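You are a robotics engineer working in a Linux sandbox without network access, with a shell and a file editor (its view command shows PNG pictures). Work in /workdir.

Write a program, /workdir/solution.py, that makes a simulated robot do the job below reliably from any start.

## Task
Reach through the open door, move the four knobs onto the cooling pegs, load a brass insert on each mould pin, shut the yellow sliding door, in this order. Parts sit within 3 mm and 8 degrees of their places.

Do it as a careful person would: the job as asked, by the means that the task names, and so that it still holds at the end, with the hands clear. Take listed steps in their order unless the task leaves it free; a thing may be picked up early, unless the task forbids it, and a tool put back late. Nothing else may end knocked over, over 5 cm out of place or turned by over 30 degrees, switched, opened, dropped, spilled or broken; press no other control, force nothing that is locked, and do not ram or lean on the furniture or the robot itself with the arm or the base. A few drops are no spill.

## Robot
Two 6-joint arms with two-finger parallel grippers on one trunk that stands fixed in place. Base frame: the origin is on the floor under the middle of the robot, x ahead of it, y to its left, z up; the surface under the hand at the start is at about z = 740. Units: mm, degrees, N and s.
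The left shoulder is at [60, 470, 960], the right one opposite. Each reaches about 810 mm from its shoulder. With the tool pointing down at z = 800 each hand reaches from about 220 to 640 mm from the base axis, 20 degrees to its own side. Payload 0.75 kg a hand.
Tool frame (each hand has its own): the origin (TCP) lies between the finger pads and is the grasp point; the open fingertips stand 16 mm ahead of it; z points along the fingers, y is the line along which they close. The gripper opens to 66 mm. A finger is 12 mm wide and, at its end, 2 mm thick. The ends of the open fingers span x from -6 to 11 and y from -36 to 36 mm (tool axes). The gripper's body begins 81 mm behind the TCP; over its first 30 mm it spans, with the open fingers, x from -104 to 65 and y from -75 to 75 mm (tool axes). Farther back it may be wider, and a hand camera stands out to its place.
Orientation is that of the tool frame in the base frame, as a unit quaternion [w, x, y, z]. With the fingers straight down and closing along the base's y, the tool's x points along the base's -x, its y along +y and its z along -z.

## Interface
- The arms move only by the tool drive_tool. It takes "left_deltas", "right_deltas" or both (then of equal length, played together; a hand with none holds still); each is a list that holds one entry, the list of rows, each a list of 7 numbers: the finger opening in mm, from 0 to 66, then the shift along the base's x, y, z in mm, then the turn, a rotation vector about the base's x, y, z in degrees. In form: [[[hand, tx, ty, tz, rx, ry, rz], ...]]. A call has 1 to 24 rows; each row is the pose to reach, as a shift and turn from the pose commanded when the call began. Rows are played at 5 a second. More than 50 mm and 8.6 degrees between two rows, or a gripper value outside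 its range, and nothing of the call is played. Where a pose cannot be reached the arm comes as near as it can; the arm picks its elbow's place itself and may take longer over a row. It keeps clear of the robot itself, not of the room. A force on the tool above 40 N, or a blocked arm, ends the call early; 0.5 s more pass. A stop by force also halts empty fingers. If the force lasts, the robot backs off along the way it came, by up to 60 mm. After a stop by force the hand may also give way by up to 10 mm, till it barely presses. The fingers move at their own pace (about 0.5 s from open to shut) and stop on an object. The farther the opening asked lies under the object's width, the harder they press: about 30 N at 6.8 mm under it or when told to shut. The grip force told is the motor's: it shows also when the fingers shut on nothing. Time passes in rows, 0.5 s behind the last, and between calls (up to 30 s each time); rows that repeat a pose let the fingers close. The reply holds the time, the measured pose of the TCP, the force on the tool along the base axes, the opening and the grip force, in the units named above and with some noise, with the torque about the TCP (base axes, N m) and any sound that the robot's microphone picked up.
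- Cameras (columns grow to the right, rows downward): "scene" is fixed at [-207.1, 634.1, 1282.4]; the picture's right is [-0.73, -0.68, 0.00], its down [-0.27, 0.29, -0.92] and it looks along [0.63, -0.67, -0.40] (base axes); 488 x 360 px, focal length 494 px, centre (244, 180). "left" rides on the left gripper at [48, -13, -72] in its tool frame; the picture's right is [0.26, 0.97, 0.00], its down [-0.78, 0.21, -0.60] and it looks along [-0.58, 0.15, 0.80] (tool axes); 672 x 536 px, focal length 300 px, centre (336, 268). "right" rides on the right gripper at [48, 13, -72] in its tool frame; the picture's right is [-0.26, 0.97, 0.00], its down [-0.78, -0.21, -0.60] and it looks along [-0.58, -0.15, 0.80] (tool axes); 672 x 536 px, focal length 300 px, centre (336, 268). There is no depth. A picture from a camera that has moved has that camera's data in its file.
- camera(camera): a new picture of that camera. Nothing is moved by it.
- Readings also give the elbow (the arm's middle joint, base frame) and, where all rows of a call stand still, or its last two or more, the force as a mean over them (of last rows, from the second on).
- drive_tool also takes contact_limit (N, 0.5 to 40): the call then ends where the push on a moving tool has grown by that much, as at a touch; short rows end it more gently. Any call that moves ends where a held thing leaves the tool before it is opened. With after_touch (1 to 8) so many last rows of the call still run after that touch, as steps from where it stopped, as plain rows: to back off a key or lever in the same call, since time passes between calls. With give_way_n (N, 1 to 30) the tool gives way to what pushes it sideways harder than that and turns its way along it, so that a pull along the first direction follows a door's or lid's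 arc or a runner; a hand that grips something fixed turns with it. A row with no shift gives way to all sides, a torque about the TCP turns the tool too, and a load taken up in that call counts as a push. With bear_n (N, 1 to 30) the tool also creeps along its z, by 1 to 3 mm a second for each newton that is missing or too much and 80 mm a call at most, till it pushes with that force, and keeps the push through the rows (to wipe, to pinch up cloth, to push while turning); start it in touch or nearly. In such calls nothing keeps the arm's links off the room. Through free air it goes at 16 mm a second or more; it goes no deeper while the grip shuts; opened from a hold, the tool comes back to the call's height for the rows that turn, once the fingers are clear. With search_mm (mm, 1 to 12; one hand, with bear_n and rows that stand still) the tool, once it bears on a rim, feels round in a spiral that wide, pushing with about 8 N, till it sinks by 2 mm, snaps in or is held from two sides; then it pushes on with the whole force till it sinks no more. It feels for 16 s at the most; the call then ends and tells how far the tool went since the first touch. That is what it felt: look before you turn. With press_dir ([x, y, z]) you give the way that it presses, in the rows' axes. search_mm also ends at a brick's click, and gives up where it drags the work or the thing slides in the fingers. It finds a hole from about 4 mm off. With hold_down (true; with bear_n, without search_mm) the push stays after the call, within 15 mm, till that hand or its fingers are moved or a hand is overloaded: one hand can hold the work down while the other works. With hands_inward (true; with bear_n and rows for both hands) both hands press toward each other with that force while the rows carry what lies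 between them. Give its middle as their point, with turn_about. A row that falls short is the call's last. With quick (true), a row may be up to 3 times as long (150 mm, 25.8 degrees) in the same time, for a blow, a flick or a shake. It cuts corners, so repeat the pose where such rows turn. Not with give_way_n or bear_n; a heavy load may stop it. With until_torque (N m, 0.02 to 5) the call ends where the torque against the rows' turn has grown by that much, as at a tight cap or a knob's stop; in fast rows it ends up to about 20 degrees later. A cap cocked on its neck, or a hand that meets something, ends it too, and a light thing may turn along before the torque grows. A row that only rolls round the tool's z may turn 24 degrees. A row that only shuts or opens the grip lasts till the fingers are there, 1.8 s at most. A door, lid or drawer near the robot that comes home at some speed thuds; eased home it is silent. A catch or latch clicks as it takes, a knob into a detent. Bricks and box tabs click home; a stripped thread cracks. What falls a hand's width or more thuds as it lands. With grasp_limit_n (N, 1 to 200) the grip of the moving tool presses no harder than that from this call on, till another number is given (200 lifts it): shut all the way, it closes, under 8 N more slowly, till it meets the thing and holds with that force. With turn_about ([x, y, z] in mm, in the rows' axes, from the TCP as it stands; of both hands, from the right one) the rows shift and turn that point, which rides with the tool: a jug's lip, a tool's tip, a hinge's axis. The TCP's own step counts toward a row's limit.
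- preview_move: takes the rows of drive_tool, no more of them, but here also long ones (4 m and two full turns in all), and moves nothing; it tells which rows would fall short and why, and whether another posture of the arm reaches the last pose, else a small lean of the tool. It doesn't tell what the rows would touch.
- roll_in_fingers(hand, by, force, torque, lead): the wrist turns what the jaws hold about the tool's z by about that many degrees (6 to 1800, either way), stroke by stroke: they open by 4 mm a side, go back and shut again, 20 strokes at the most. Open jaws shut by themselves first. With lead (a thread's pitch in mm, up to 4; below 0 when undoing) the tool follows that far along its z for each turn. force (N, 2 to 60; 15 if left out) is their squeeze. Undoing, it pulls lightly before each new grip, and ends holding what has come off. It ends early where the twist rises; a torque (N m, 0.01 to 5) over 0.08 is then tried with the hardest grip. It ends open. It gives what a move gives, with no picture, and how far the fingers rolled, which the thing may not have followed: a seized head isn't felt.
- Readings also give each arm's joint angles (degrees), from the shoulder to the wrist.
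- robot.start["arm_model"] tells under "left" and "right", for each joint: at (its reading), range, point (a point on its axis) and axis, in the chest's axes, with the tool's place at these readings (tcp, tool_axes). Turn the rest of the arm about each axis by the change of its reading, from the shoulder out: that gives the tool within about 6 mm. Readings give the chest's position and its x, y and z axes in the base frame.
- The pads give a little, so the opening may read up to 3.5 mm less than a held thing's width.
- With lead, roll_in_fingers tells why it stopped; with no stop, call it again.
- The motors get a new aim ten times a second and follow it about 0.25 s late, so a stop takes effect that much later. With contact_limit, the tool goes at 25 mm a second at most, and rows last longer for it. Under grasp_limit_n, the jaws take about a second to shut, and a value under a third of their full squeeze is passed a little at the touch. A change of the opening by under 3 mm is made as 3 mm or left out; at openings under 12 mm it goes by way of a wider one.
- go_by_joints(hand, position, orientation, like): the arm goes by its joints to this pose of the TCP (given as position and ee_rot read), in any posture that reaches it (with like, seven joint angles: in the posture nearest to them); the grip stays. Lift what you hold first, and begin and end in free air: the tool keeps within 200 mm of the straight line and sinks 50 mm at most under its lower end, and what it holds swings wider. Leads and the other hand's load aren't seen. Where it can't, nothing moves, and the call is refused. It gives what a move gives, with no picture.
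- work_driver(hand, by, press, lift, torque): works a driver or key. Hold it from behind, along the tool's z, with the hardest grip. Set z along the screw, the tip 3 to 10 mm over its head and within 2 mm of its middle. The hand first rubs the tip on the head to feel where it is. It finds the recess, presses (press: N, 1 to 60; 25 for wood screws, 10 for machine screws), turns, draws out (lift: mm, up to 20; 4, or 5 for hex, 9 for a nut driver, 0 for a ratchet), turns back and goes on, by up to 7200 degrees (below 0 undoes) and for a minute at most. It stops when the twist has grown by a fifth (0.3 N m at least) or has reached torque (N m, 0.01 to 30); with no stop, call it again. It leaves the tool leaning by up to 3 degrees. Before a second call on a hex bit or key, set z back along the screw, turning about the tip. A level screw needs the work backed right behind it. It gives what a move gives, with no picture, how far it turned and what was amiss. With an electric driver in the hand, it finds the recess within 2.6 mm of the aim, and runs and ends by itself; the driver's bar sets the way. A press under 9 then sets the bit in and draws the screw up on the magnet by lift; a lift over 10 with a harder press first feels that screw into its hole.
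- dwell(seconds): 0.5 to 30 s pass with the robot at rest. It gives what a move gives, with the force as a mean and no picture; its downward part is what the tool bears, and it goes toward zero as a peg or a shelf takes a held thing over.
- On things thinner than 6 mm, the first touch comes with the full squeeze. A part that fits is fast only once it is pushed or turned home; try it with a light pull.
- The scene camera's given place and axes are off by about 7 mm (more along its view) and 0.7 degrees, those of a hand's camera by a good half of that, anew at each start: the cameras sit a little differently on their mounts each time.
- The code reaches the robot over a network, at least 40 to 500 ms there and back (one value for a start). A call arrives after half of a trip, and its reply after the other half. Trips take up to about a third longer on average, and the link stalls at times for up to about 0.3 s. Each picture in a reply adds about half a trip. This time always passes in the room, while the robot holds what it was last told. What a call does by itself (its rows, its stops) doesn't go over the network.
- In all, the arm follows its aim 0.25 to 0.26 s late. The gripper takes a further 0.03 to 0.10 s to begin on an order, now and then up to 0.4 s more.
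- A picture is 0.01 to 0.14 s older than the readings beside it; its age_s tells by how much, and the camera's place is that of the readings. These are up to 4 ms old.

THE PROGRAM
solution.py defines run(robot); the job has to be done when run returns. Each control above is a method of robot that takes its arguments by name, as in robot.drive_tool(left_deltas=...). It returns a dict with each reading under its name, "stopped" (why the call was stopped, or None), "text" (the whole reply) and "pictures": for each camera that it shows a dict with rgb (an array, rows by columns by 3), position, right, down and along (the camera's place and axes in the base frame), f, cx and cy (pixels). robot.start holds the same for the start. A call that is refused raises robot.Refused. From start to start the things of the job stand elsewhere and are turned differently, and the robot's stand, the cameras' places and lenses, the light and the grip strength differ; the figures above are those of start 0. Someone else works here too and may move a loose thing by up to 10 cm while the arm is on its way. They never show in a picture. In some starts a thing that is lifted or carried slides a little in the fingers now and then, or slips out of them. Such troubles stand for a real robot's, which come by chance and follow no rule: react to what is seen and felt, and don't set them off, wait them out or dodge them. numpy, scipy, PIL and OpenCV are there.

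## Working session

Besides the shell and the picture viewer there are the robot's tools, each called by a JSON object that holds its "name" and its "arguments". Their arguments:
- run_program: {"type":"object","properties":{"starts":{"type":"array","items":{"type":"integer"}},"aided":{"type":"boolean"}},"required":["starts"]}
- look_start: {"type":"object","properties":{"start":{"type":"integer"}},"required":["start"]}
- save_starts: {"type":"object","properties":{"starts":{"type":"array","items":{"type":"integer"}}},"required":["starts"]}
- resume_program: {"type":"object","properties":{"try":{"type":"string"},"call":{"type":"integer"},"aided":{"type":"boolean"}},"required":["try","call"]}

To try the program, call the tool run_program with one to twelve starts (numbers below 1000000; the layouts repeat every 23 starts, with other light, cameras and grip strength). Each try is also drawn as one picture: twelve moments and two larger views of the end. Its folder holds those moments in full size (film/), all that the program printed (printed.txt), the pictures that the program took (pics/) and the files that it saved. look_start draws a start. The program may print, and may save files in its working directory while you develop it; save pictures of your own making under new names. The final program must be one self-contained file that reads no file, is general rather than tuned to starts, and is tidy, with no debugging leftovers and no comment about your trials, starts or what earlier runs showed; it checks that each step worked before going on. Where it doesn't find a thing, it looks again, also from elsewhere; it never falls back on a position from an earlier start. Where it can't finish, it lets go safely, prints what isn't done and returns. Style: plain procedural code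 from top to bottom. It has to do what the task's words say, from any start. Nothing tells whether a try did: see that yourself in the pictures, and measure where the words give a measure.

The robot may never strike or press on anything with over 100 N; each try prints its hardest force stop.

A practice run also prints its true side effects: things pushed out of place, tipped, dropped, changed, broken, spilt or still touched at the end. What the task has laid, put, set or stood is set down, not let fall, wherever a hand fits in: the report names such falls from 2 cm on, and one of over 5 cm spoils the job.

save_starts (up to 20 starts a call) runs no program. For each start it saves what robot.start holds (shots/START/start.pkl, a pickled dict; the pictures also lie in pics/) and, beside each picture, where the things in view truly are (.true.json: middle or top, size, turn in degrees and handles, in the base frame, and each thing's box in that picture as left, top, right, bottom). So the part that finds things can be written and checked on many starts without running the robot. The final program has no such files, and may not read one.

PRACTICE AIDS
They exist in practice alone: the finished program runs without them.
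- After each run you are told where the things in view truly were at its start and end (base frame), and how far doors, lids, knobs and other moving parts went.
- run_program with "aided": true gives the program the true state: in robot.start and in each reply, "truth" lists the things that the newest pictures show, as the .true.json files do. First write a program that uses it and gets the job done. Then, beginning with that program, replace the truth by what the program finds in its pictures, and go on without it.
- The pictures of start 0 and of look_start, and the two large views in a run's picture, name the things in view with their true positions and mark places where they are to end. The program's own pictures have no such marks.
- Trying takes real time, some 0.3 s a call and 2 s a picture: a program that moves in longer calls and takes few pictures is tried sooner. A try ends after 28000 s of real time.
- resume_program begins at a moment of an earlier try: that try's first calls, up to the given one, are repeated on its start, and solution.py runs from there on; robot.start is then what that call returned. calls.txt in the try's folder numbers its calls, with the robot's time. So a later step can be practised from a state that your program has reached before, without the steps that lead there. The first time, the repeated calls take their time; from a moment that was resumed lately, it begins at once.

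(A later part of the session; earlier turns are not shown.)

```bash
cd /workdir && sed -n 1500,2198p solution.py | head -c 29500
```

```text
    """For each yaw, the cost of standing up a part that lies at this foot with its top that way."""
    quarter, half = np.sum(LEANS < LEANS[0] + 90), len(YAWS) // 2
    costs = []
    for arm in world.arms:
        table = attitude_costs(world, arm, solids(world), foot + UP * kind.radius, plain_fingers(kind))
        costs += [(table[:, :-quarter] + table.min(0)[quarter:]).min(1),
                  np.roll((table[:, quarter:] + table.min(0)[:-quarter]).min(1), half)]
    costs = np.min(costs, axis=0)
    return np.minimum(costs, np.roll(costs, half)) if kind.reversible else costs


def standing(part):
    return part.axis[2] > 0.9


def lying(part):
    return abs(part.axis[2]) < 0.9


def heading_of(axis):
    return np.degrees(np.arctan2(axis[..., 1], axis[..., 0]))


def grip_point(part, top):
    """Where the fingers take a part of which this end is to be the top."""
    return part.centre + part.kind.grip_at * top + 1.5 * lying(part) * UP


def grips(world, arm, part):
    """The ways to take a part: cost, attitude, the end that is to be the top, and the lean with
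    which the hand holds it upright. The fingers close across any tilt, but a lying part can also be
    taken by its ends, to be shifted."""
    if abs(part.axis[2]) < 0.975:
        tilt = 5 * round(angle_between(part.axis, UP) / 5)
        yaws, extra = heading_of(part.axis) + SKEWS, (SKEWS[:, None] / 8) ** 2
        choices = [(end * part.axis, yaws + 90 - 90 * side, end * side * tilt)
                   for end in ((1, -1) if part.kind.reversible else (1,)) for side in (1, -1)]
        choices += [(part.axis, yaws + 90 * side, np.inf) for side in (1, -1)]
    elif standing(part):
        choices, extra = [(part.axis, YAWS, 0)], 0.0
    else:
        choices, extra = [(part.axis, YAWS, np.inf)], 20.0 * (np.abs(LEANS) < 40)
    ring = circle(np.zeros(3), UP, part.kind.radius + 5)
    off_ledges = -unit(ring[floor_under(world, part.centre + ring) > part.centre[2] - 4].sum(0))
    obstacles, ways = solids(world, [part]), []
    for top, yaws, turn in choices:
        costs = np.full((len(yaws), len(LEANS)), np.inf)
        for fingers in finger_sets(world, part):
            if fingers.cost < costs.min():
                point = grip_point(part, top) + fingers.slack * off_ledges
                costs = np.minimum(costs, attitude_costs(world, arm, obstacles, point, fingers, yaws))
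        ways += [(column.min(), hand_attitude(yaws[column.argmin()], lean), top, lean + turn)
                 for lean, column in zip(LEANS, (costs + extra).T) if np.isfinite(column.min())]
    return ways


def seated_on(world, part):
    """The index of the pin that a part sits on as it should, or None."""
    offsets = part.centre - UP * part.kind.half - pin_places(world, part.kind.goal)
    index = int(np.argmin(np.linalg.norm(offsets, axis=1)))
    return index if standing(part) and np.linalg.norm(offsets[index]) < 5.5 else None


def door_aside(world):
    return bool(door_gap(world) < DOOR_TRAVEL / 2)


def behind_door(world, part):
    """Whether a part lies beside the machine where the open door bars the way to it."""
    x, y, _ = in_machine(world, part.centre)
    return x > BOXES["sill"][1][0] - 4 and y > BOXES["bed"][2][1]


def loose_parts(world, kind):
    """The parts that are off their pins and are to be moved while the door stands as it does."""
    return [part for part in parts_of(world, kind)
            if seated_on(world, part) is None and behind_door(world, part) == door_aside(world)]


def parts_near(world, kind, foot, gap):
    """The parts that leave less than this gap to one of a kind that stands at this foot."""
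    return [part for part in world.parts if not among(part, [arm.held for arm in world.arms])
            and np.linalg.norm((part.centre - foot)[:2]) < part.kind.radius + kind.radius + gap]


def open_pins(world, kind):
    """The pins, each as frame and foot, that are free for a part of this kind."""
    return [(kind.goal, foot) for foot in PINS[kind.goal] if not (kind is INSERT and door_aside(world))
            and not parts_near(world, kind, placed(world.state, kind.goal, foot), 5)]


def free_spots(world, kind):
    """Places on the table, each as frame and foot, where a part can be set down for a while."""
    return [("machine", foot) for foot in SPOTS
            if not parts_near(world, kind, placed(world.state, "machine", foot), 24)]


def direct_job(world, kind):
    """The next part that one arm can take straight to a pin, when all are shared out best."""
    parts, pins = loose_parts(world, kind), open_pins(world, kind)
    jobs = [[NO_JOB] * len(pins) for _ in parts]
    for arm in world.arms:
        stands = [stand_costs(world, arm, kind, placed(world.state, *pin)) for pin in pins]
        for row, part in zip(jobs, parts):
            for (cost, attitude, top, lean), k in product(grips(world, arm, part), range(len(pins))):
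                total = cost + at_lean(stands[k], lean) + 0.15 * arm.parked
                row[k] = cheapest([row[k], (total, arm, part, attitude, top, pins[k])])
    costs = np.array([[min(job[0], 40) for job in row] for row in jobs]).reshape(len(parts), len(pins))
    return cheapest(jobs[i][k] for i, k in zip(*linear_sum_assignment(costs)))


def staging_job(world, part):
    """The best way to set a part down on a free spot: upright and within reach of an arm that can
    take it on to a pin or, failing that, in whatever way it can rest."""
    kind = part.kind
    ways = [(arm, *grip) for arm in world.arms for grip in grips(world, arm, part)]
    jobs = [(cost + ROUGH, arm, part, attitude, top, None) for arm, cost, attitude, top, _ in ways]
    pins = open_pins(world, kind) or [(kind.goal, foot) for foot in PINS[kind.goal]]
    gone = [*world.parts, *DOOR_BOXES * door_aside(world)]
    onward = {arm.name: np.min([stand_costs(world, arm, kind, placed(world.state, *pin), gone)
                                for pin in pins], axis=0) for arm in world.arms}
    for spot in free_spots(world, kind) if ways else ():
        stands = {arm.name: stand_costs(world, arm, kind, placed(world.state, *spot)) for arm in world.arms}
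        later = min(np.min(stands[name] + onward[name]) for name in HANDS)
        jobs += [(cost + at_lean(stands[arm.name], lean) + later, arm, part, attitude, top, spot)
                 for arm, cost, attitude, top, lean in ways]
    return cheapest(jobs)


def next_job(world, kind):
    """The next move toward having all parts of a kind on their pins."""
    job = cheapest(staging_job(world, part) for foot in pin_places(world, kind.goal)
                   for part in parts_near(world, kind, foot, 8) if part.kind is not kind)
    if job[0] == np.inf:
        job = direct_job(world, kind)
        if job[0] > DEAR * (1 + world.detours):
            awkward = [job[2]] if job[0] < np.inf else loose_parts(world, kind)
            job = cheapest([job, *(staging_job(world, part) for part in awkward)])
    return job


# ---------------------------------------------------------------------------------------------
# Looking round
# ---------------------------------------------------------------------------------------------
def inspect(world, spot):
    """Take a picture of a point (base frame) from 200 mm or more, with the arm that best can.
    Returns the view, or None if there is no good one."""
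    attitudes = hand_attitude(YAWS[::2, None], np.arange(-10.0, 41.0, 10.0)).reshape(-1, 3, 3)
    choices = []
    for arm, farther in product(world.arms, (0.0, 1.0)):
        positions = spot - attitudes @ (np.array([24.0, 0.0, 135.0]) + farther * np.array([-8, 0, 70]))
        costs = pose_costs(world, arm, solids(world), positions, attitudes, 130.0, (-15.0, 0.0))
        eyes = positions + attitudes @ arm.mount[0]
        costs += ((angle_between(eyes - spot, UP) - 22) / 15) ** 2 + 0.7 * arm.parked + 3 * farther
        hidden = distance_to(solids(world, world.parts, keep_free=False),
                             np.linspace(spot + 25 * UP, eyes, 25)).min(0) < 3
        best = np.argmin(np.where(hidden, np.inf, costs))
        choices.append((np.inf if hidden[best] else costs[best], arm, positions[best], attitudes[best]))
    cost, arm, position, attitude = cheapest(choices)
    if cost == np.inf:
        return None
    travel(world, arm, position, attitude, 66.0)
    try:
        return look(world, arm)
    except Setback:
        return None


def well_supported(view, frame, least):
    fitting, shown = view.support[frame]
    return fitting >= least and fitting > 0.55 * shown


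def fit_machine(world, views):
    """Find the cameras' mounts and the machine in these views, which take turns between the
    hands. True if the machine fits them."""
    if not all([measure_mount(world, views[k::2]) for k in range(2)]):
        return False
    for view in views:
        measure_attitude(world, view)
    for view in views:
        set_camera(world, view)
    search_frame(world, views, "machine", np.arange(400, 601, 50), np.arange(-250, 251, 50), 50)
    views = [view for view in views if locate(world, view)]
    for view in views:
        study(world, view)
    return sum(well_supported(view, "machine", 40) for view in views) >= 2


def find_machine(world):
    """Draw the hands back from the machine and turn them till their pictures show where it is."""
    views = [new_view(arm, world.robot.start["pictures"][arm.name]) for arm in world.arms]
    prior = world.cov
    for x, yaw, lean in ((245, 50, 0), (225, 20, -12), (215, 70, 0), (205, -10, -8), (230, 35, 10)):
        world.state, world.cov, world.parts = np.zeros(len(prior)), prior.copy(), []
        try:
            for arm in world.arms:
                position, axes = forward(arm, arm.q)
                position[0] = x
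                go(world, arm, inverse(arm, position, axes))
                go(world, arm, inverse(arm, position, hand_attitude(-arm.side * yaw, lean)))
            views += [take_view(world, arm) for arm in world.arms]
            if fit_machine(world, views):
                return
        except Setback as trouble:
            print(f"Setback: {trouble}.")
    raise GiveUp("the machine was not found")


def missing(world):
    return [kind for kind in (KNOB, INSERT) if len(parts_of(world, kind)) < 4]


def places_to_search(world):
    """Points just above the table, the bed and the mould, and how likely a missing part is to be at
    each: most of all near where it was lost, or else where such parts belong."""
    spots = np.pad(grid(range(-260, 160, 30), range(-420, 481, 30)), ((0, 0), (0, 1)))
    x, y, _ = spots.T
    front = x < BOXES["door"][1][0]
    spots = spots[front | ((y > BOXES["bed"][2][1]) == door_aside(world))]
    places = placed(world.state, "machine", spots)
    places[:, 2] = floor_under(world, places) + 12
    places = places[distance_to(solids(world, [*world.parts, "pins"], keep_free=False), places) > 3]
    usual = (-20, 290, 0) if door_aside(world) else (0, 0, 0) if among(KNOB, missing(world)) else (-170, 220, 0)
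    focus = placed(world.state, "machine", usual) if world.lost_at is None else world.lost_at
    return places, 1 / (100 ** 2 + np.square(places - focus)[:, :2].sum(1))


def shown_well(world, view, places):
    """At which of these places a part could hardly be overlooked in a view."""
    eye = view.camera.position
    whole = in_picture(view, places + circle(np.zeros(3), view.camera.axes[:, 2], 14.0, 4)[:, None]).all(0)
    return (whole & well_placed(view, places) & (np.linalg.norm(places - eye, axis=1) < 330)
            & in_sight(eye, in_the_way(world, view, ("pins",)), places))


def search(world):
    """Look where a missing part is most likely to be and no picture has shown yet, and so on till
    all the parts are known."""
    places, chances = places_to_search(world)
    apart = np.linalg.norm(places[:, None] - places, axis=-1)
    world.searched = True
    for _ in range(24):
        if not missing(world) or not chances.any():
            break
        best = np.argmax(np.exp(-(apart / 45) ** 2) @ chances * (chances > 0))
        view = inspect(world, places[best] - 12 * UP)
        chances[apart[best] < 45] = 0
        if view:
            chances[shown_well(world, view, places)] = 0
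        world.lost |= {KNOB.name} if among(KNOB, missing(world)) else set()
    if missing(world):
        world.lost.add(missing(world)[0].name)
        world.setbacks += 2
        raise Setback(f"not all {missing(world)[0].name}s were found")


def look_again(world, parts):
    """Look at each of these parts anew, and forget those that don't show. Where one lies in the
    room kept for the leaflet, the leaflet must stand farther back."""
    for part in parts:
        part.view, part.distance = None, np.inf
    for part in parts:
        before = part.centre
        if part.view is None:
            inspect(world, part.centre)
        x, y, _ = in_machine(world, part.centre)
        if part.view is None:
            forget(world, part)
        elif y < LEAFLET_ROOM[0][1][1] and np.linalg.norm(part.centre - before) < 5:
            back = x + part.kind.radius + 8 - LEAFLET_ROOM[0][0][0]
            world.leaflet_back = max(world.leaflet_back, min(back, 115.0))


# ---------------------------------------------------------------------------------------------
# Taking a part and setting it down
# ---------------------------------------------------------------------------------------------
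def roomy_grip(world, arm, part, attitude, top):
    """The set of the fingers and the grip point, moved a little if that gives them more room."""
    shifts = np.pad(grid(np.linspace(-1, 1, 5), np.linspace(-1, 1, 5)), ((0, 0), (0, 1)))
    choices = []
    for fingers in finger_sets(world, part):
        points = grip_point(part, top) + fingers.slack * shifts + fingers.rise * UP
        lowest = points - attitude @ fingers.pad + (fingers.rises[0] - 1) * UP
        room = clearance(arm, solids(world, [part]), inverse(arm, lowest, attitude), fingers.opening)
        costs = fingers.cost + room_cost(np.minimum(room, 4.5)) + 1.6 * np.linalg.norm(shifts, axis=1)
        choices.append((costs.min(), fingers, points[costs.argmin()]))
    return cheapest(choices)[1:]


def reach_round(world, arm, point, fingers, allowed):
    """Bring the open fingers down to a point or till they bear on something, which may keep them
    off it by as much as allowed."""
    def remaining():
        position, axes = tool_pose(world, arm)
        return point - position - axes @ fingers.pad

    out = way_out(tool_pose(world, arm)[1], fingers.slant)
    for _ in range(14):
        miss = remaining()
        aside = miss - miss[2] * out
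        if np.linalg.norm(aside) < 1.3 and abs(miss[2]) < 1.6:
            break
        nudge(world, arm, aside + out * max(miss[2], -7.0 if np.linalg.norm(aside) < 3.5 else -1.0))
        if np.linalg.norm(remaining() - miss) < 0.6 and np.linalg.norm(arm.force) > 15:
            relax(world, arm)
            break
    if np.linalg.norm(remaining()) > allowed:
        raise Setback("the fingers do not get round the part")


def pick(world, arm, part, attitude, top):
    """Grip a part and lift it. If it doesn't show from just above the grip, it is looked at from
    elsewhere; if it is still in its place, that is trusted in the next attempt."""
    kind, planned, axis = part.kind, part.centre, part.axis

    def over(height):
        return point - attitude @ fingers.pad + height * way_out(attitude, fingers.slant)

    fingers, point = roomy_grip(world, arm, part, attitude, top)
    travel(world, arm, over(HOVER), attitude, fingers.opening)
    part.distance = np.inf
    if look(world, arm) is not part.view and not part.trusted:
        look_again(world, [part])
        part.trusted = np.linalg.norm(part.centre - planned) < 4
        raise Setback(f"the {kind.name} does not show where it was")
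    part.trusted, part.doubt = False, 0
    sense = np.sign(part.axis @ axis) if kind.reversible else 1.0
    if np.linalg.norm(part.centre - planned) > 6 or angle_between(sense * part.axis, axis) > 12:
        raise Setback(f"the {kind.name} lies otherwise than it seemed")
    if lying(part):
        turn = about(2, np.degrees(np.cross(axis, sense * part.axis)[2]))
        attitude, top = turn @ attitude, turn @ top
    fingers, point = roomy_grip(world, arm, part, attitude, top)
    arm.opening = fingers.opening
    glide(world, arm, over(18.0), attitude)
    reach_round(world, arm, point, fingers, 9.0)
    look(world, arm)
    set_fingers(world, arm, 2 * kind.radius + 4)
    reach_round(world, arm, point, fingers, 4.0)
    position, axes = tool_pose(world, arm)
    set_fingers(world, arm, 0.0)
    if not kind.gaps[0] < arm.gap < kind.gaps[1]:
        raise Setback(f"the fingers missed the {kind.name}")
    by_ends = abs(top @ axes[:, 1]) > 0.7
    arm.held, arm.cocked, arm.gripped_at = part, False, (part.centre - position) @ axes * [1, 0, 1]
    arm.grip = arm.gripped_at, unit(top @ axes * ([0, 1, 0] if by_ends else [1, 0, 1]))
    carry_along(world, arm)
    glide(world, arm, position + HOVER * way_out(axes, fingers.slant), axes)
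    look(world, arm)


def held_miss(world, arm, target):
    """The shift that would bring the held part to rest on a target."""
    part = arm.held
    to_middle = part.axis * part.kind.half if standing(part) else UP * resting_height(part.kind, part.axis)
    return placed(world.state, *target) + to_middle - part.centre


def tilted_to(attitudes, held_axis, tilt):
    """These attitudes, each turned by as little as gives the held part this tilt."""
    axes = attitudes @ held_axis
    return rotation(unit(np.cross(UP, axes)) * (tilt - angle_between(axes, UP))[..., None]) @ attitudes


def put_costs(world, arm, target, attitudes):
    """What it costs to bring the held part, or the fingertips if they are lower, down on a target
    with each of these attitudes, which all give it one tilt."""
    empty = SimpleNamespace(**{**vars(arm), "held": None})
    tips = np.max((arm.grip[0] - hand_spheres(empty, arm.gap)[0][:12]) @ attitudes[:, 2].T, axis=0)
    heights = np.maximum(resting_height(arm.held.kind, attitudes[0] @ arm.grip[1]), tips)
    positions = placed(world.state, *target) + np.outer(heights, UP) - attitudes @ arm.grip[0]
    costs = pose_costs(world, empty, solids(world), positions, attitudes, arm.gap + RELEASE)
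    return costs + (angle_between(attitudes[..., 2], -UP) / 40) ** 2


def put_attitude(world, arm, target, tilt):
    """The cost and the attitude of the best way to set the held part down with this tilt. A part
    is laid down so that it can be stood up next."""
    kind, foot = arm.held.kind, placed(world.state, *target)
    attitudes = hand_attitude(YAWS[:, None], LEANS).reshape(-1, 3, 3)
    errors = np.abs(angle_between(attitudes @ arm.grip[1], UP) - tilt)
    if errors.min() > 10:
        return np.inf, None
    attitudes = tilted_to(attitudes[errors < errors.min() + 1], arm.grip[1], tilt)
    costs = put_costs(world, arm, target, attitudes)
    if 45 < tilt < 135 and costs.min() < np.inf:
        costs += np.interp(heading_of(attitudes @ arm.grip[1]), YAWS,
                           np.minimum(raising_costs(world, kind, foot), 60), period=360)
    return costs.min(), attitudes[costs.argmin()]


def choose_target(world, arm, wanted):
    """Where and how to set the held part down: upright on the wanted target if it can still go
    there, else on another pin or a free spot, else on its side or head. One that did not go down on
    a pin had better be gripped anew. Returns the target, the attitude and the part's tilt."""
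    kind = arm.held.kind
    spots = free_spots(world, kind)
    pins = open_pins(world, kind) if kind is world.turn_of else []
    for tilt, targets in ((0.0, pins + spots), (angle_between(postures(kind)[1], UP), spots), (180.0, spots)):
        choices = []
        for target in targets:
            cost, attitude = put_attitude(world, arm, target, tilt)
            cost += 50 * (arm.cocked and target in pins) + (0 if target == wanted else 6 if target in pins else 25)
            choices.append((cost, target, attitude, tilt))
        if cheapest(choices)[0] < np.inf:
            return cheapest(choices)[1:]
    raise Setback(f"there is no place for the {kind.name}")


def lower(world, arm, target, pin, unloaded):
    """Lower the held part over a pin of this height till it is down or bears on something, which
    shows as an upward force above the unloaded reading."""
    stalls, lined_up = 0, 0
    for _ in range(40):
        miss = held_miss(world, arm, target)
        height, aside = -miss[2], np.linalg.norm(miss[:2])
        if height < 1.0 or stalls >= (2 if height < 4 else 4) or arm.force[2] - unloaded > 8:
            break
        drop = min(3.0 if height > pin - 1 else 4.0, height + 1)
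        if height < pin - 4 or not pin:
            miss[:2] = 0
        elif height > pin + 5:
            drop = min(8.0, height - pin - 3)
        elif aside > 0.9 + 0.1 * lined_up and height > pin + 0.5:
            drop, lined_up = height - pin - 3, lined_up + 1
        nudge(world, arm, np.append(miss[:2], -drop))
        stalls = stalls + 1 if drop >= 2 and height + held_miss(world, arm, target)[2] < 0.8 else 0


def seat(world, arm, target, pin):
    """Lower the held part onto its target. Where it stays on the pin's tip, it bears on that
    lightly and circles till it sinks."""
    unloaded = arm.force[2]
    lower(world, arm, target, pin, unloaded)
    if pin and -held_miss(world, arm, target)[2] > pin - 5:
        relax(world, arm)
        play(world, arm, [arm.command] * 3, bear_n=6.0, search_mm=5.0, press_dir=[0.0, 0.0, -1.0])
        arm.command = arm.q.copy()
        lower(world, arm, target, 0.0, unloaded)
    relax(world, arm)


def put(world, arm, wanted):
    part = arm.held
    target, attitude, tilt = choose_target(world, arm, wanted)
    pin, planned = PIN_HEIGHT.get(target[0], 0.0), put_costs(world, arm, target, attitude[None])[0]

    def above(axes, height):
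        rest = resting_height(part.kind, axes @ arm.grip[1])
        return placed(world.state, *target) + UP * (rest + height) - axes @ arm.grip[0]

    travel(world, arm, above(attitude, HOVER + 6), attitude, 0.0)
    look(world, arm)
    if parts_near(world, part.kind, placed(world.state, *target), 3):
        raise Setback(f"something is in the {part.kind.name}'s place")
    for _ in range(4):
        attitude = tilted_to(tool_pose(world, arm)[1], arm.grip[1], tilt)
        if (abs(angle_between(part.axis, UP) - tilt) > 20
                or put_costs(world, arm, target, attitude[None])[0] > planned + 6):
            raise Setback(f"the {part.kind.name} has turned in the fingers")
        glide(world, arm, above(attitude, pin + 13), attitude)
        look(world, arm)
        seat(world, arm, target, pin)
        look(world, arm)
        miss = held_miss(world, arm, target)
        if (miss[2] > (-7 if pin else -12) and np.linalg.norm(miss[:2]) < (5 if pin else 20)
                and abs(angle_between(part.axis, UP) - tilt) < 14):
            break
        lift(world, arm, max(pin + 10 + miss[2], 5.0))
    else:
        arm.cocked = pin > 0
        raise Setback(f"the {part.kind.name} does not go down")
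    let_go(world, arm)
    world.detours = 0 if pin else world.detours + 1
    if look(world, arm) is not part.view:
        look_again(world, [part])
    if not among(part, world.parts):
        world.lost.add(part.kind.name)


def let_go(world, arm):
    part, arm.held = arm.held, None
    part.distance = np.inf
    part.axis = min(postures(part.kind), key=lambda axis: angle_between(axis, part.axis))
    set_fingers(world, arm, min(arm.gap + RELEASE, 66.0))
    lift(world, arm, HOVER)


def recover(world, trouble):
    """After a setback: note what was dropped, and bring the working hand up into free air."""
    print(f"Setback: {trouble}.")
    world.setbacks += 1
    for arm in (arm for arm in world.arms if not arm.parked):
        relax(world, arm)
        if arm.held and arm.gap < arm.held.kind.gaps[0]:
            forget(world, arm.held)
            world.lost.add(arm.held.kind.name)
            arm.held = None
        if arm.held is None and arm.opening == 0:
            set_fingers(world, arm, np.clip(arm.gap + RELEASE, 20.0, 66.0))
        position, axes = tool_pose(world, arm)
        ends = np.array([position + rise * way_out(axes, slant) for slant in ((0.0,) if arm.held else (0.0, SLANT))
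                         for rise in range(0, 41, 10)])
        best = np.argmax(np.minimum(clearance(arm, solids(world), inverse(arm, ends, axes), arm.gap), 10))
        if best:
            with suppress(Setback):
                glide(world, arm, ends[best], axes)


def all_seated(world, kind):
    return len({seated_on(world, part) for part in parts_of(world, kind)} - {None}) == 4


def confirm(world, kind):
    """Look at the parts of a kind once more; True if each shows on its pin."""
    for part in parts_of(world, kind):
        part.view, part.distance = None, np.inf
    inspect(world, pin_places(world, kind.goal).mean(0))
    look_again(world, [part for part in parts_of(world, kind) if part.view is None])
    return all_seated(world, kind)


def move_parts(world, kind):
    """Bring the four parts of a kind onto their pins, and see that they are there."""
    world.turn_of, world.setbacks, target = kind, 0, None
    for _ in range(80):
        holding = [arm for arm in world.arms if arm.held]
        try:
            if holding:
                put(world, holding[0], target)
                world.setbacks = max(world.setbacks - 2, 0)
            elif abs(door_gap(world) - world.door_goal) > 10:
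                move_door(world, world.door_goal)
            elif all_seated(world, kind) and not door_aside(world):
                if confirm(world, kind):
                    return
            elif missing(world) and not world.searched:
                search(world)
            elif not loose_parts(world, kind):
                world.door_goal = DOOR_WIDE if door_aside(world) else DOOR_AJAR
                world.searched, world.lost_at = False, None
                world.setbacks += 1
            else:
                job = next_job(world, kind)
                if job[0] == np.inf:
                    look_again(world, loose_parts(world, kind))
                    raise Setback(f"no {kind.name} can be reached")
                _, arm, part, attitude, top, target = job
                pick(world, arm, part, attitude, top)
        except Setback as trouble:
            recover(world, trouble)
        if world.setbacks > 15:
            break
    raise GiveUp(f"not all {kind.name}s are on their pins")


# ---------------------------------------------------------------------------------------------
# The door
# ---------------------------------------------------------------------------------------------
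def door_way(world, goal):
    """The direction in which the door slides to come to this gap."""
    return np.sign(goal - door_gap(world)) * frame_pose(world.state, "door")[1][:, 1]


def handle_pose(world, axes):
    """Where the TCP is when it holds the handle."""
    return placed(world.state, "door", HANDLE) - axes @ HANDLE_GRIP


def door_job(world, goal):
    """The arm and attitude that can slide the door farthest toward a gap, and how far that is."""
    slides = np.linspace(0, abs(goal - door_gap(world)) + 10, 14)
    moving, fixed = solids(world, ["handle"]), solids(world, DOOR_BOXES)
    jobs = []
    for arm, yaw, lean in product(world.arms, np.arange(-70, 71, 10), np.arange(30, 81, 10)):
        axes = hand_attitude(yaw, lean)
        joints = inverse(arm, handle_pose(world, axes) + np.outer(slides, door_way(world, goal)), axes)
        before = inverse(arm, handle_pose(world, axes) - np.outer([0, 30, 60], axes[:, 2]), axes)
        if reachable(before).all() and clearance(arm, moving, before, 50.0).min() > 7:
            good = reachable(joints) & (clearance(arm, fixed, joints, 50.0) > 15)
            good &= np.abs(np.diff(joints, axis=0, prepend=joints[:1])).max(1) < 30
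            count = int(np.cumprod(good).sum())
            if count > 2:
                cost = posture_cost(joints[:count]).max() + (yaw / 45) ** 2 + len(slides) - count
                cost += 8 * (count < len(slides)) + 0.7 * world.setbacks * world.random.random()
                jobs.append((cost, arm, axes, slides[count - 1] - 10))
    if not jobs:
        raise Setback("the door's handle cannot be reached")
    return cheapest(jobs)[1:]


def push_door(world, arm, goal):
    """Slide the gripped door to this gap or till it goes no farther; ease it home till it clicks."""
    along, sense = door_way(world, goal), np.sign(goal - door_gap(world))
    stalls, world.clicked = 0, False
    for _ in range(40):
        rest, latched = sense * (goal - door_gap(world)), world.clicked
        if rest < 3 or stalls >= 3 or (stalls and -arm.force @ along > 20) or arm.gap < 5:
            break
        to_home = door_gap(world) if sense < 0 else np.inf
        easing = to_home < 35
        step = min(rest, 4.0 - 2 * latched) if easing else min(rest, to_home - 25, 100.0)
        position, axes = tool_pose(world, arm)
        glide(world, arm, position + step * along, axes, pace=2.0 if easing else 8.0)
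        gone = (tool_pose(world, arm)[0] - position) @ along
        world.state[frame_slice("doo
```

```bash
cd /workdir && sed -n 2085,2198p solution.py; grep -n "#" solution.py | grep -v "# ----" | cut -c1-150 | sed -n 1,80p; grep -n -i -E "start [0-9]|trial|earlier|run [0-9]|debug|print\(" solution.py
```

```text
                cost += 8 * (count < len(slides)) + 0.7 * world.setbacks * world.random.random()
                jobs.append((cost, arm, axes, slides[count - 1] - 10))
    if not jobs:
        raise Setback("the door's handle cannot be reached")
    return cheapest(jobs)[1:]


def push_door(world, arm, goal):
    """Slide the gripped door to this gap or till it goes no farther; ease it home till it clicks."""
    along, sense = door_way(world, goal), np.sign(goal - door_gap(world))
    stalls, world.clicked = 0, False
    for _ in range(40):
        rest, latched = sense * (goal - door_gap(world)), world.clicked
        if rest < 3 or stalls >= 3 or (stalls and -arm.force @ along > 20) or arm.gap < 5:
            break
        to_home = door_gap(world) if sense < 0 else np.inf
        easing = to_home < 35
        step = min(rest, 4.0 - 2 * latched) if easing else min(rest, to_home - 25, 100.0)
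        position, axes = tool_pose(world, arm)
        glide(world, arm, position + step * along, axes, pace=2.0 if easing else 8.0)
        gone = (tool_pose(world, arm)[0] - position) @ along
        world.state[frame_slice("door").start + 1] += sense * gone
        stalls = stalls + 1 if gone < 1.0 else 0
        if easing and latched:
            break
        if not easing:
            relax(world, arm)


def move_door(world, goal):
    """Slide the door by its handle toward a gap. True if the pictures then show where it stands."""
    arm, axes, reach = door_job(world, goal)
    travel(world, arm, handle_pose(world, axes) - 60 * axes[:, 2], axes, 50.0)
    look(world, arm)
    try:
        glide(world, arm, handle_pose(world, axes) - 25 * axes[:, 2], axes)
        glide(world, arm, handle_pose(world, axes), axes)
        for _ in range(2):
            nudge(world, arm, handle_pose(world, axes) - tool_pose(world, arm)[0])
        set_fingers(world, arm, 0.0)
        if not HANDLE_RADIUS < arm.gap < 2 * HANDLE_RADIUS + 6:
            raise Setback("the fingers missed the handle")
        push_door(world, arm, np.clip(goal, door_gap(world) - reach, door_gap(world) + reach))
    finally:
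        world.cov[frame_slice("door"), frame_slice("door")] += np.diag([0.0, 8.0 ** 2, 0.0])
        relax(world, arm)
        set_fingers(world, arm, 50.0)
        position, axes = tool_pose(world, arm)
        glide(world, arm, position - 60 * axes[:, 2], axes)
    views = [look(world, arm), inspect(world, placed(world.state, "door", (-120.0, 195.6, 760.0)))]
    spread = np.sqrt(world.cov.diagonal()[frame_slice("door")][1])
    return spread < 1.5 and any(view and well_supported(view, "door", 20) for view in views)


def shut_door(world):
    world.setbacks = 0
    for _ in range(8):
        try:
            if move_door(world, DOOR_HOME) and door_gap(world) < 3:
                return
        except Setback as trouble:
            recover(world, trouble)
    raise GiveUp("the door is not shut")


# ---------------------------------------------------------------------------------------------
# The job
# ---------------------------------------------------------------------------------------------
def set_down(world, arm):
    """Put what a hand holds on a free spot or, failing that, straight down."""
    with suppress(Setback):
        put(world, arm, None)
    if arm.held:
        foot = np.append(arm.held.centre[:2], floor_under(world, arm.held.centre))
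        with suppress(Setback):
            lower(world, arm, ("machine", in_machine(world, foot)), 0.0, arm.force[2])
        relax(world, arm)
        let_go(world, arm)


def withdraw(world):
    """Let go of everything and take both hands away."""
    for arm in sorted(world.arms, key=lambda arm: arm.parked):
        for _ in range(3):
            try:
                if arm.held:
                    set_down(world, arm)
                if not arm.parked:
                    park(world, arm)
            except Setback as trouble:
                recover(world, trouble)


def run(robot):
    world = new_world(robot)
    try:
        find_machine(world)
    except GiveUp as trouble:
        print(f"Nothing is done: {trouble}.")
        return
    steps = ["the knobs are not all on the cooling pegs", "the inserts are not all on the mould pins",
             "the door is not shut"]
    try:
        move_parts(world, KNOB)
        steps.pop(0)
        move_parts(world, INSERT)
        move_parts(world, KNOB)
        steps.pop(0)
        shut_door(world)
        steps.pop(0)
    except GiveUp as trouble:
        print(f"Giving up: {trouble}.")
    withdraw(world)
    print("Not done: " + "; ".join(steps) + "." if steps else "Done.")
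21:# The equipment. x and y count from the middle of the mould, z from the floor. Each frame has its
22:# own shift and turn, which is measured; the machine's carries the others.
29:# The door's gap when it is open, when it is slid aside to get behind it, and what is aimed at to shut it.
44:# Colour mixes (red, green, blue) that are higher inside an outline than outside.
56:# name: frame, lowest corner, highest corner, colour of the outline if it serves as a landmark
80:# More landmarks: the tops of the sill and the cooling plate, whose sides mirror the table, the
81:# panels as far as the panes leave them bare, and the feet of the left panel and of the bed.
89:# Room kept free for the leaflet stand beside the machine, and the robot's own deck (base frame)
90:# with the margin that the arms keep from it by themselves.
95:# rings: radius and height above the middle along the part's outline; grip_at: height of the grip
108:# The hand (tool frame). A finger's y counts outward from its gripping face.
120:# z, and the spans in x and y there
124:# Middle and radius: the fingers' rail, the brackets on both sides and the wrist.
135:# The attitudes of the hand to choose from.
139:# Half the dead band of each joint, and the joints' range with some room to spare.
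154:# Geometry and kinematics
273:# What is believed about the arms' errors and the equipment's place (a Kalman filter). For each
274:# arm: six joint offsets, the camera's shift and its turn; for each frame: x, y and turn.
352:# Distances to the equipment and the parts
439:# Pictures: outlines and the edges found along them
600:# Measuring the camera's mount, the arms' errors and the equipment's place
757:    # The points of one outline share the error of its place in the model.
780:# Finding the knobs and inserts
921:            # A bore's edge may show anywhere on its chamfer, so its size is left free within that.
964:        # A part that leans toward the camera looks much like one that stands, the more if it is half hidden.
1132:# Room for the arm, and paths
1274:# Moving. A joint only follows once its command leads it by its play, so the commands do.
1430:# Choosing what to do next. A job is its cost, the arm, the part, the attitude of the grip, the
1431:# part's end that is to be the top, and the target (frame and foot) where it is to stand.
1642:# Looking round
1775:# Taking a part and setting it down
2058:# The door
2151:# The job
1705:            print(f"Setback: {trouble}.")
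1991:    print(f"Setback: {trouble}.")
2183:        print(f"Nothing is done: {trouble}.")
2196:        print(f"Giving up: {trouble}.")
2198:    print("Not done: " + "; ".join(steps) + "." if steps else "Done.")
```

```bash
cd /workdir && grep -v -E "view [0-9]+" runs/040_start235/log.txt | cut -c1-170 | sed -n 1,140p
```

```text
[6] search ['knob', 'insert']
Setback: not all inserts were found.
[64] job 0.7 right knob [ 480.8 -152.2  849.1] [-0.  0.  1.] ('cooling', (-193.0, -85.0, 752.0)) [ 0.1  0.  -1. ]
[64] grip 58.0 [ 0. -0. -3.]
[68] grip 58.0 [ 0. -0. -3.]
[72] at grip [ 0.2  0.6 -1.2] [-6.1 -4.7  1.4]
[74] at grip [ 0.3  0.3 -0.5] [-5.9 -4.8  0.6]
[75] gap 41.2
[77] put ('cooling', (-193.0, -85.0, 752.0)) 0.0 [ 0.1  0.  -1. ]
[79]    heard: thud | stopped in row 6 (right hand): the held thing left the tool; the commanded pose is now the measured one
Setback: the knob slipped out of the fingers.
[81] search ['knob', 'insert']
Setback: not all inserts were found.
[138] job 2.1 right knob [479.9 -66.5 849.1] [-0. -0.  1.] ('cooling', (-193.0, -85.0, 752.0)) [ 0.2  0.2 -1. ]
[138] grip 58.0 [ 0.  0. -3.]
[141] grip 58.0 [ 0.  0. -3.]
[146] at grip [ 0.5 -0.1 -1.5] [-1.5 -2.   2.3]
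[148] at grip [ 0.7 -0.5 -0.4] [-3.7 -2.2  1.2]
[149] gap 39.8
[151] put ('cooling', (-193.0, -85.0, 752.0)) 0.0 [ 0.2  0.1 -1. ]
[165] lower [-1.   0.  -1.1] [0.7 1.7 0.3] [-5.6 -6.9 11.8]
[170] job 3.2 right knob [ 563.5 -152.8  849. ] [0. 0. 1.] ('cooling', (-193.0, -225.0, 752.0)) [ 0.3  0.3 -0.9]
[170] grip 58.0 [-0. -0. -3.]
[174] grip 58.0 [-0. -0. -3.]
[178] at grip [-0.1 -0.6 -1. ] [-4.4 -1.1  0.9]
[180] at grip [-0.3 -0.5 -0.6] [-3.8 -3.1  0.5]
[181] gap 41.2
[183] put ('cooling', (-193.0, -225.0, 752.0)) 0.0 [ 0.1 -0.4 -0.9]
[198] lower [ 0.2 -0.7 -1.8] [ 1.1  0.1 -0.5] [-7.1 -2.3 12.4]
[203] job 3.1 right knob [545.3 -83.2 849.1] [-0. -0.  1.] ('cooling', (-193.0, -155.0, 752.0)) [ 0.2  0.3 -0.9]
[203] grip 58.0 [ 0.  0. -3.]
[207] grip 58.0 [ 0.  0. -3.]
[210] at grip [ 0.4  0.3 -0.8] [-4.5 -3.2  0.9]
[212] at grip [-0.4  0.1  0.6] [-7.9 -5.4 -0.5]
[213] gap 40.4
[215] put ('cooling', (-193.0, -155.0, 752.0)) 0.0 [ 0.3 -0.1 -1. ]
[230] lower [ 0.1  0.1 -2.1] [1.1 0.6 0.2] [-7.6 -5.  10.9]
[235] job 30.7 right knob [ 371.4 -124.7  760. ] [ 1.   0.  -0.1] None [ 0.2  0.  -1. ]
[235] grip 58.0 [-3.  -0.1  1.9]
[239] grip 58.0 [-3.  -0.2  1.9]
[243] at grip [ 0.4  0.7 -0.7] [-3.2 -4.2  1.4]
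[245] at grip [-0.2 -0.2  0.1] [-2.7 -4.1  1.4]
[246] gap 41.2
[248] put ('machine', (-130.0, 50, 740.0)) 97.4 [-0.1  0.  -1. ]
[258] lower [ 0.7  3.  -1.4] [-0.4 -0.1 -4.2] [-2.9 -5.5  7.7]
[263] job 13.3 right knob [388.4 -64.1 760.1] [-0.9  0.5 -0.1] ('cooling', (-193.0, -295.0, 752.0)) [ 0.7 -0.4 -0.6]
[263] grip 58.0 [ 2.6 -1.5  1.9]
[269] grip 58.0 [ 2.7 -1.3  1.9]
[273] at grip [ 0.1 -0.1 -0.1] [-0.5 -6.5  2. ]
[275] at grip [ 0.9 -0.4 -0.2] [-1.2 -3.3  2.6]
[276] gap 40.8
[278] put ('cooling', (-193.0, -295.0, 752.0)) 0.0 [ 0.4  0.6 -0.7]
[291] lower [ -2.7   0.5 -16.4] [-0.1 -0.3 -0.8] [-4.2 -0.3 13.6]
[293]    the right tool went since the first touch: [-2.4, 2.9, -11.2] | stopped in row 3 (right hand): it sank and bears again, or is held from two sides; the commanded 
[294] lower [-0.7 -2.5 -3.7] [ 1.9 -0.5  0.4] [-6.3 -1.2 12.9]
[304] look again [ 329.  -195.8  766. ] [ 328.6 -404.8  766. ]
[308] job 1.4 right insert [321.6 -70.6 749.1] [-0. -0.  1.] ('mould', (42.2, -43.6, 835.0)) [ 0.   0.3 -1. ]
[308] grip 34.0 [-0.  -0.   1.2]
[311] look again [321.6 -70.6 749.1]
Setback: the insert does not show where it was.
[315] search ['insert']
Setback: not all inserts were found.
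[380] job 2.1 right insert [405.9 -79.5 749. ] [-0.  0.  1.] ('mould', (42.2, -43.6, 835.0)) [ 0.3  0.  -1. ]
[380] grip 34.0 [-0.   0.   1.2]
[383] grip 34.0 [-0.   0.   1.2]
[387] at grip [-0.5 -0.9 -0.3] [-3.7 -4.4  2.2]
[390] at grip [-0.4 -0.7 -0. ] [ 2.4  2.9 -2.5]
[391] gap 14.8
[393] put ('mould', (42.2, -43.6, 835.0)) 0.0 [ 0.2  0.2 -1. ]
[407] lower [0.2 1.3 0.8] [0.  2.2 3.2] [-5.2 -3.5  1.9]
[412] job 5.2 left insert [306.7 209.4 749. ] [-0. -0.  1.] ('mould', (-42.2, 43.6, 835.0)) [ 0.1  0.6 -0.8]
[412] grip 34.0 [-0.  -0.   1.2]
[419] grip 34.0 [-0.  -0.   1.2]
[423] at grip [-0.1 -0.5 -0.4] [-2.   4.5  1.9]
[425] at grip [-0.5  0.5 -0.7] [-2.5  2.4  2.1]
[426] gap 14.0
[428] put ('mould', (-42.2, 43.6, 835.0)) 0.0 [ 0.5 -0.4 -0.8]
[444] lower [-1.8  0.3  0.5] [-3.2 -2.2 -0.3] [-0.8  3.2  1.3]
[449] job 15.8 right insert [358.1 -12.8 747.8] [1. 0. 0.] ('mould', (-42.2, -43.6, 835.0)) [-0.2 -0.  -1. ]
[449] grip 34.0 [2.2 0.  1.5]
[457] grip 34.0 [ 1.2 -0.   1.5]
[469] at grip [ 0.8 -1.  -0.2] [ 5.1  6.9 -3.2]
[477] at grip [0.5 0.8 1. ] [-1.1 -2.3 -1.9]
[478] gap 14.0
[480] put ('mould', (-42.2, -43.6, 835.0)) 0.0 [ 1.  -0.2 -0.2]
[493] lower [ -0.9  -1.3 -14.2] [-1.2 -2.9 -4.6] [ 0.5 -0.5  9.7]
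[495]    the right tool went since the first touch: [1.2, -4.1, -14.0] | stopped in row 3 (right hand): it sank and bears again, or is held from two sides; the commanded 
[495] lower [-3.   1.4 -0.4] [0. 0. 0.] [-0.9 -0.5  1.7]
[500] look again [ 481.  -154.1  844.8]
[504] door right [ 0.5  0.4 -0.8] 362.3 392.3
[512] gap 15.8
[520] slid 33.1 [ 6.8  2.4 -4.7] 15.8 False
[527] door seen True 28.8
[527] search ['insert']
[532] job 29.4 left insert [464.7 113.8 749. ] [0. 0. 1.] ('machine', (-170, 10.0, 740.0)) [-0.4 -0.6 -0.7]
[532] grip 23.0 [0.5 0.  8.2]
[535] grip 23.0 [0.  0.  8.2]
[550] at grip [-1.7 -1.1 -1.1] [ 4.3 -5.   3.4]
[566] at grip [-1.1 -1.2  0.4] [ 7.6  2.  -0.9]
[567] gap 14.6
[569] put ('machine', (-170, 10.0, 740.0)) 0.0 [ 0.6 -0.4 -0.7]
[581] lower [-0.5 -1.3 -0.3] [-0.2  0.1 -0.2] [-1.6  4.6  3. ]
[586] door right [ 0.5  0.4 -0.8] 360.4 29.6
[596] gap 15.8
[604] slid 389.6 [-0.6  0.9  1.7] 15.8 False
[611] door seen True 391.9
[611] job 3.4 right insert [352.2 -97.7 748.9] [-0.  0.  1.] ('mould', (42.2, 43.6, 835.0)) [ 0.4 -0.1 -0.9]
[611] grip 34.0 [-0.   0.   1.2]
[613] grip 34.0 [-0.   0.   1.2]
[617] at grip [-0.5  0.6 -1. ] [-2.5 -2.9  2. ]
[619] at grip [-0.9 -0.1 -0.9] [-2.1 -2.6  2. ]
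[620] gap 14.8
[622] put ('mould', (42.2, 43.6, 835.0)) 0.0 [ 0.3  0.3 -0.9]
[637] lower [-1.3 -0.   0.9] [0.  1.  0.3] [-3.1 -3.   1.6]
[645] look again [ 478.9 -152.6  844. ]
[650] look again [ 329.4 -195.1  766.1] [ 328.6 -404.8  766. ]
[654] door right [ 0.9  0.2 -0.3] 405.1 390.1
[664] gap 15.8
[677]    heard: click
[678] slid 1.9 [ 11.2   9.6 -10.5] 15.8 True
[685] door seen True -0.6
Done.
real 687 cpu 151
```

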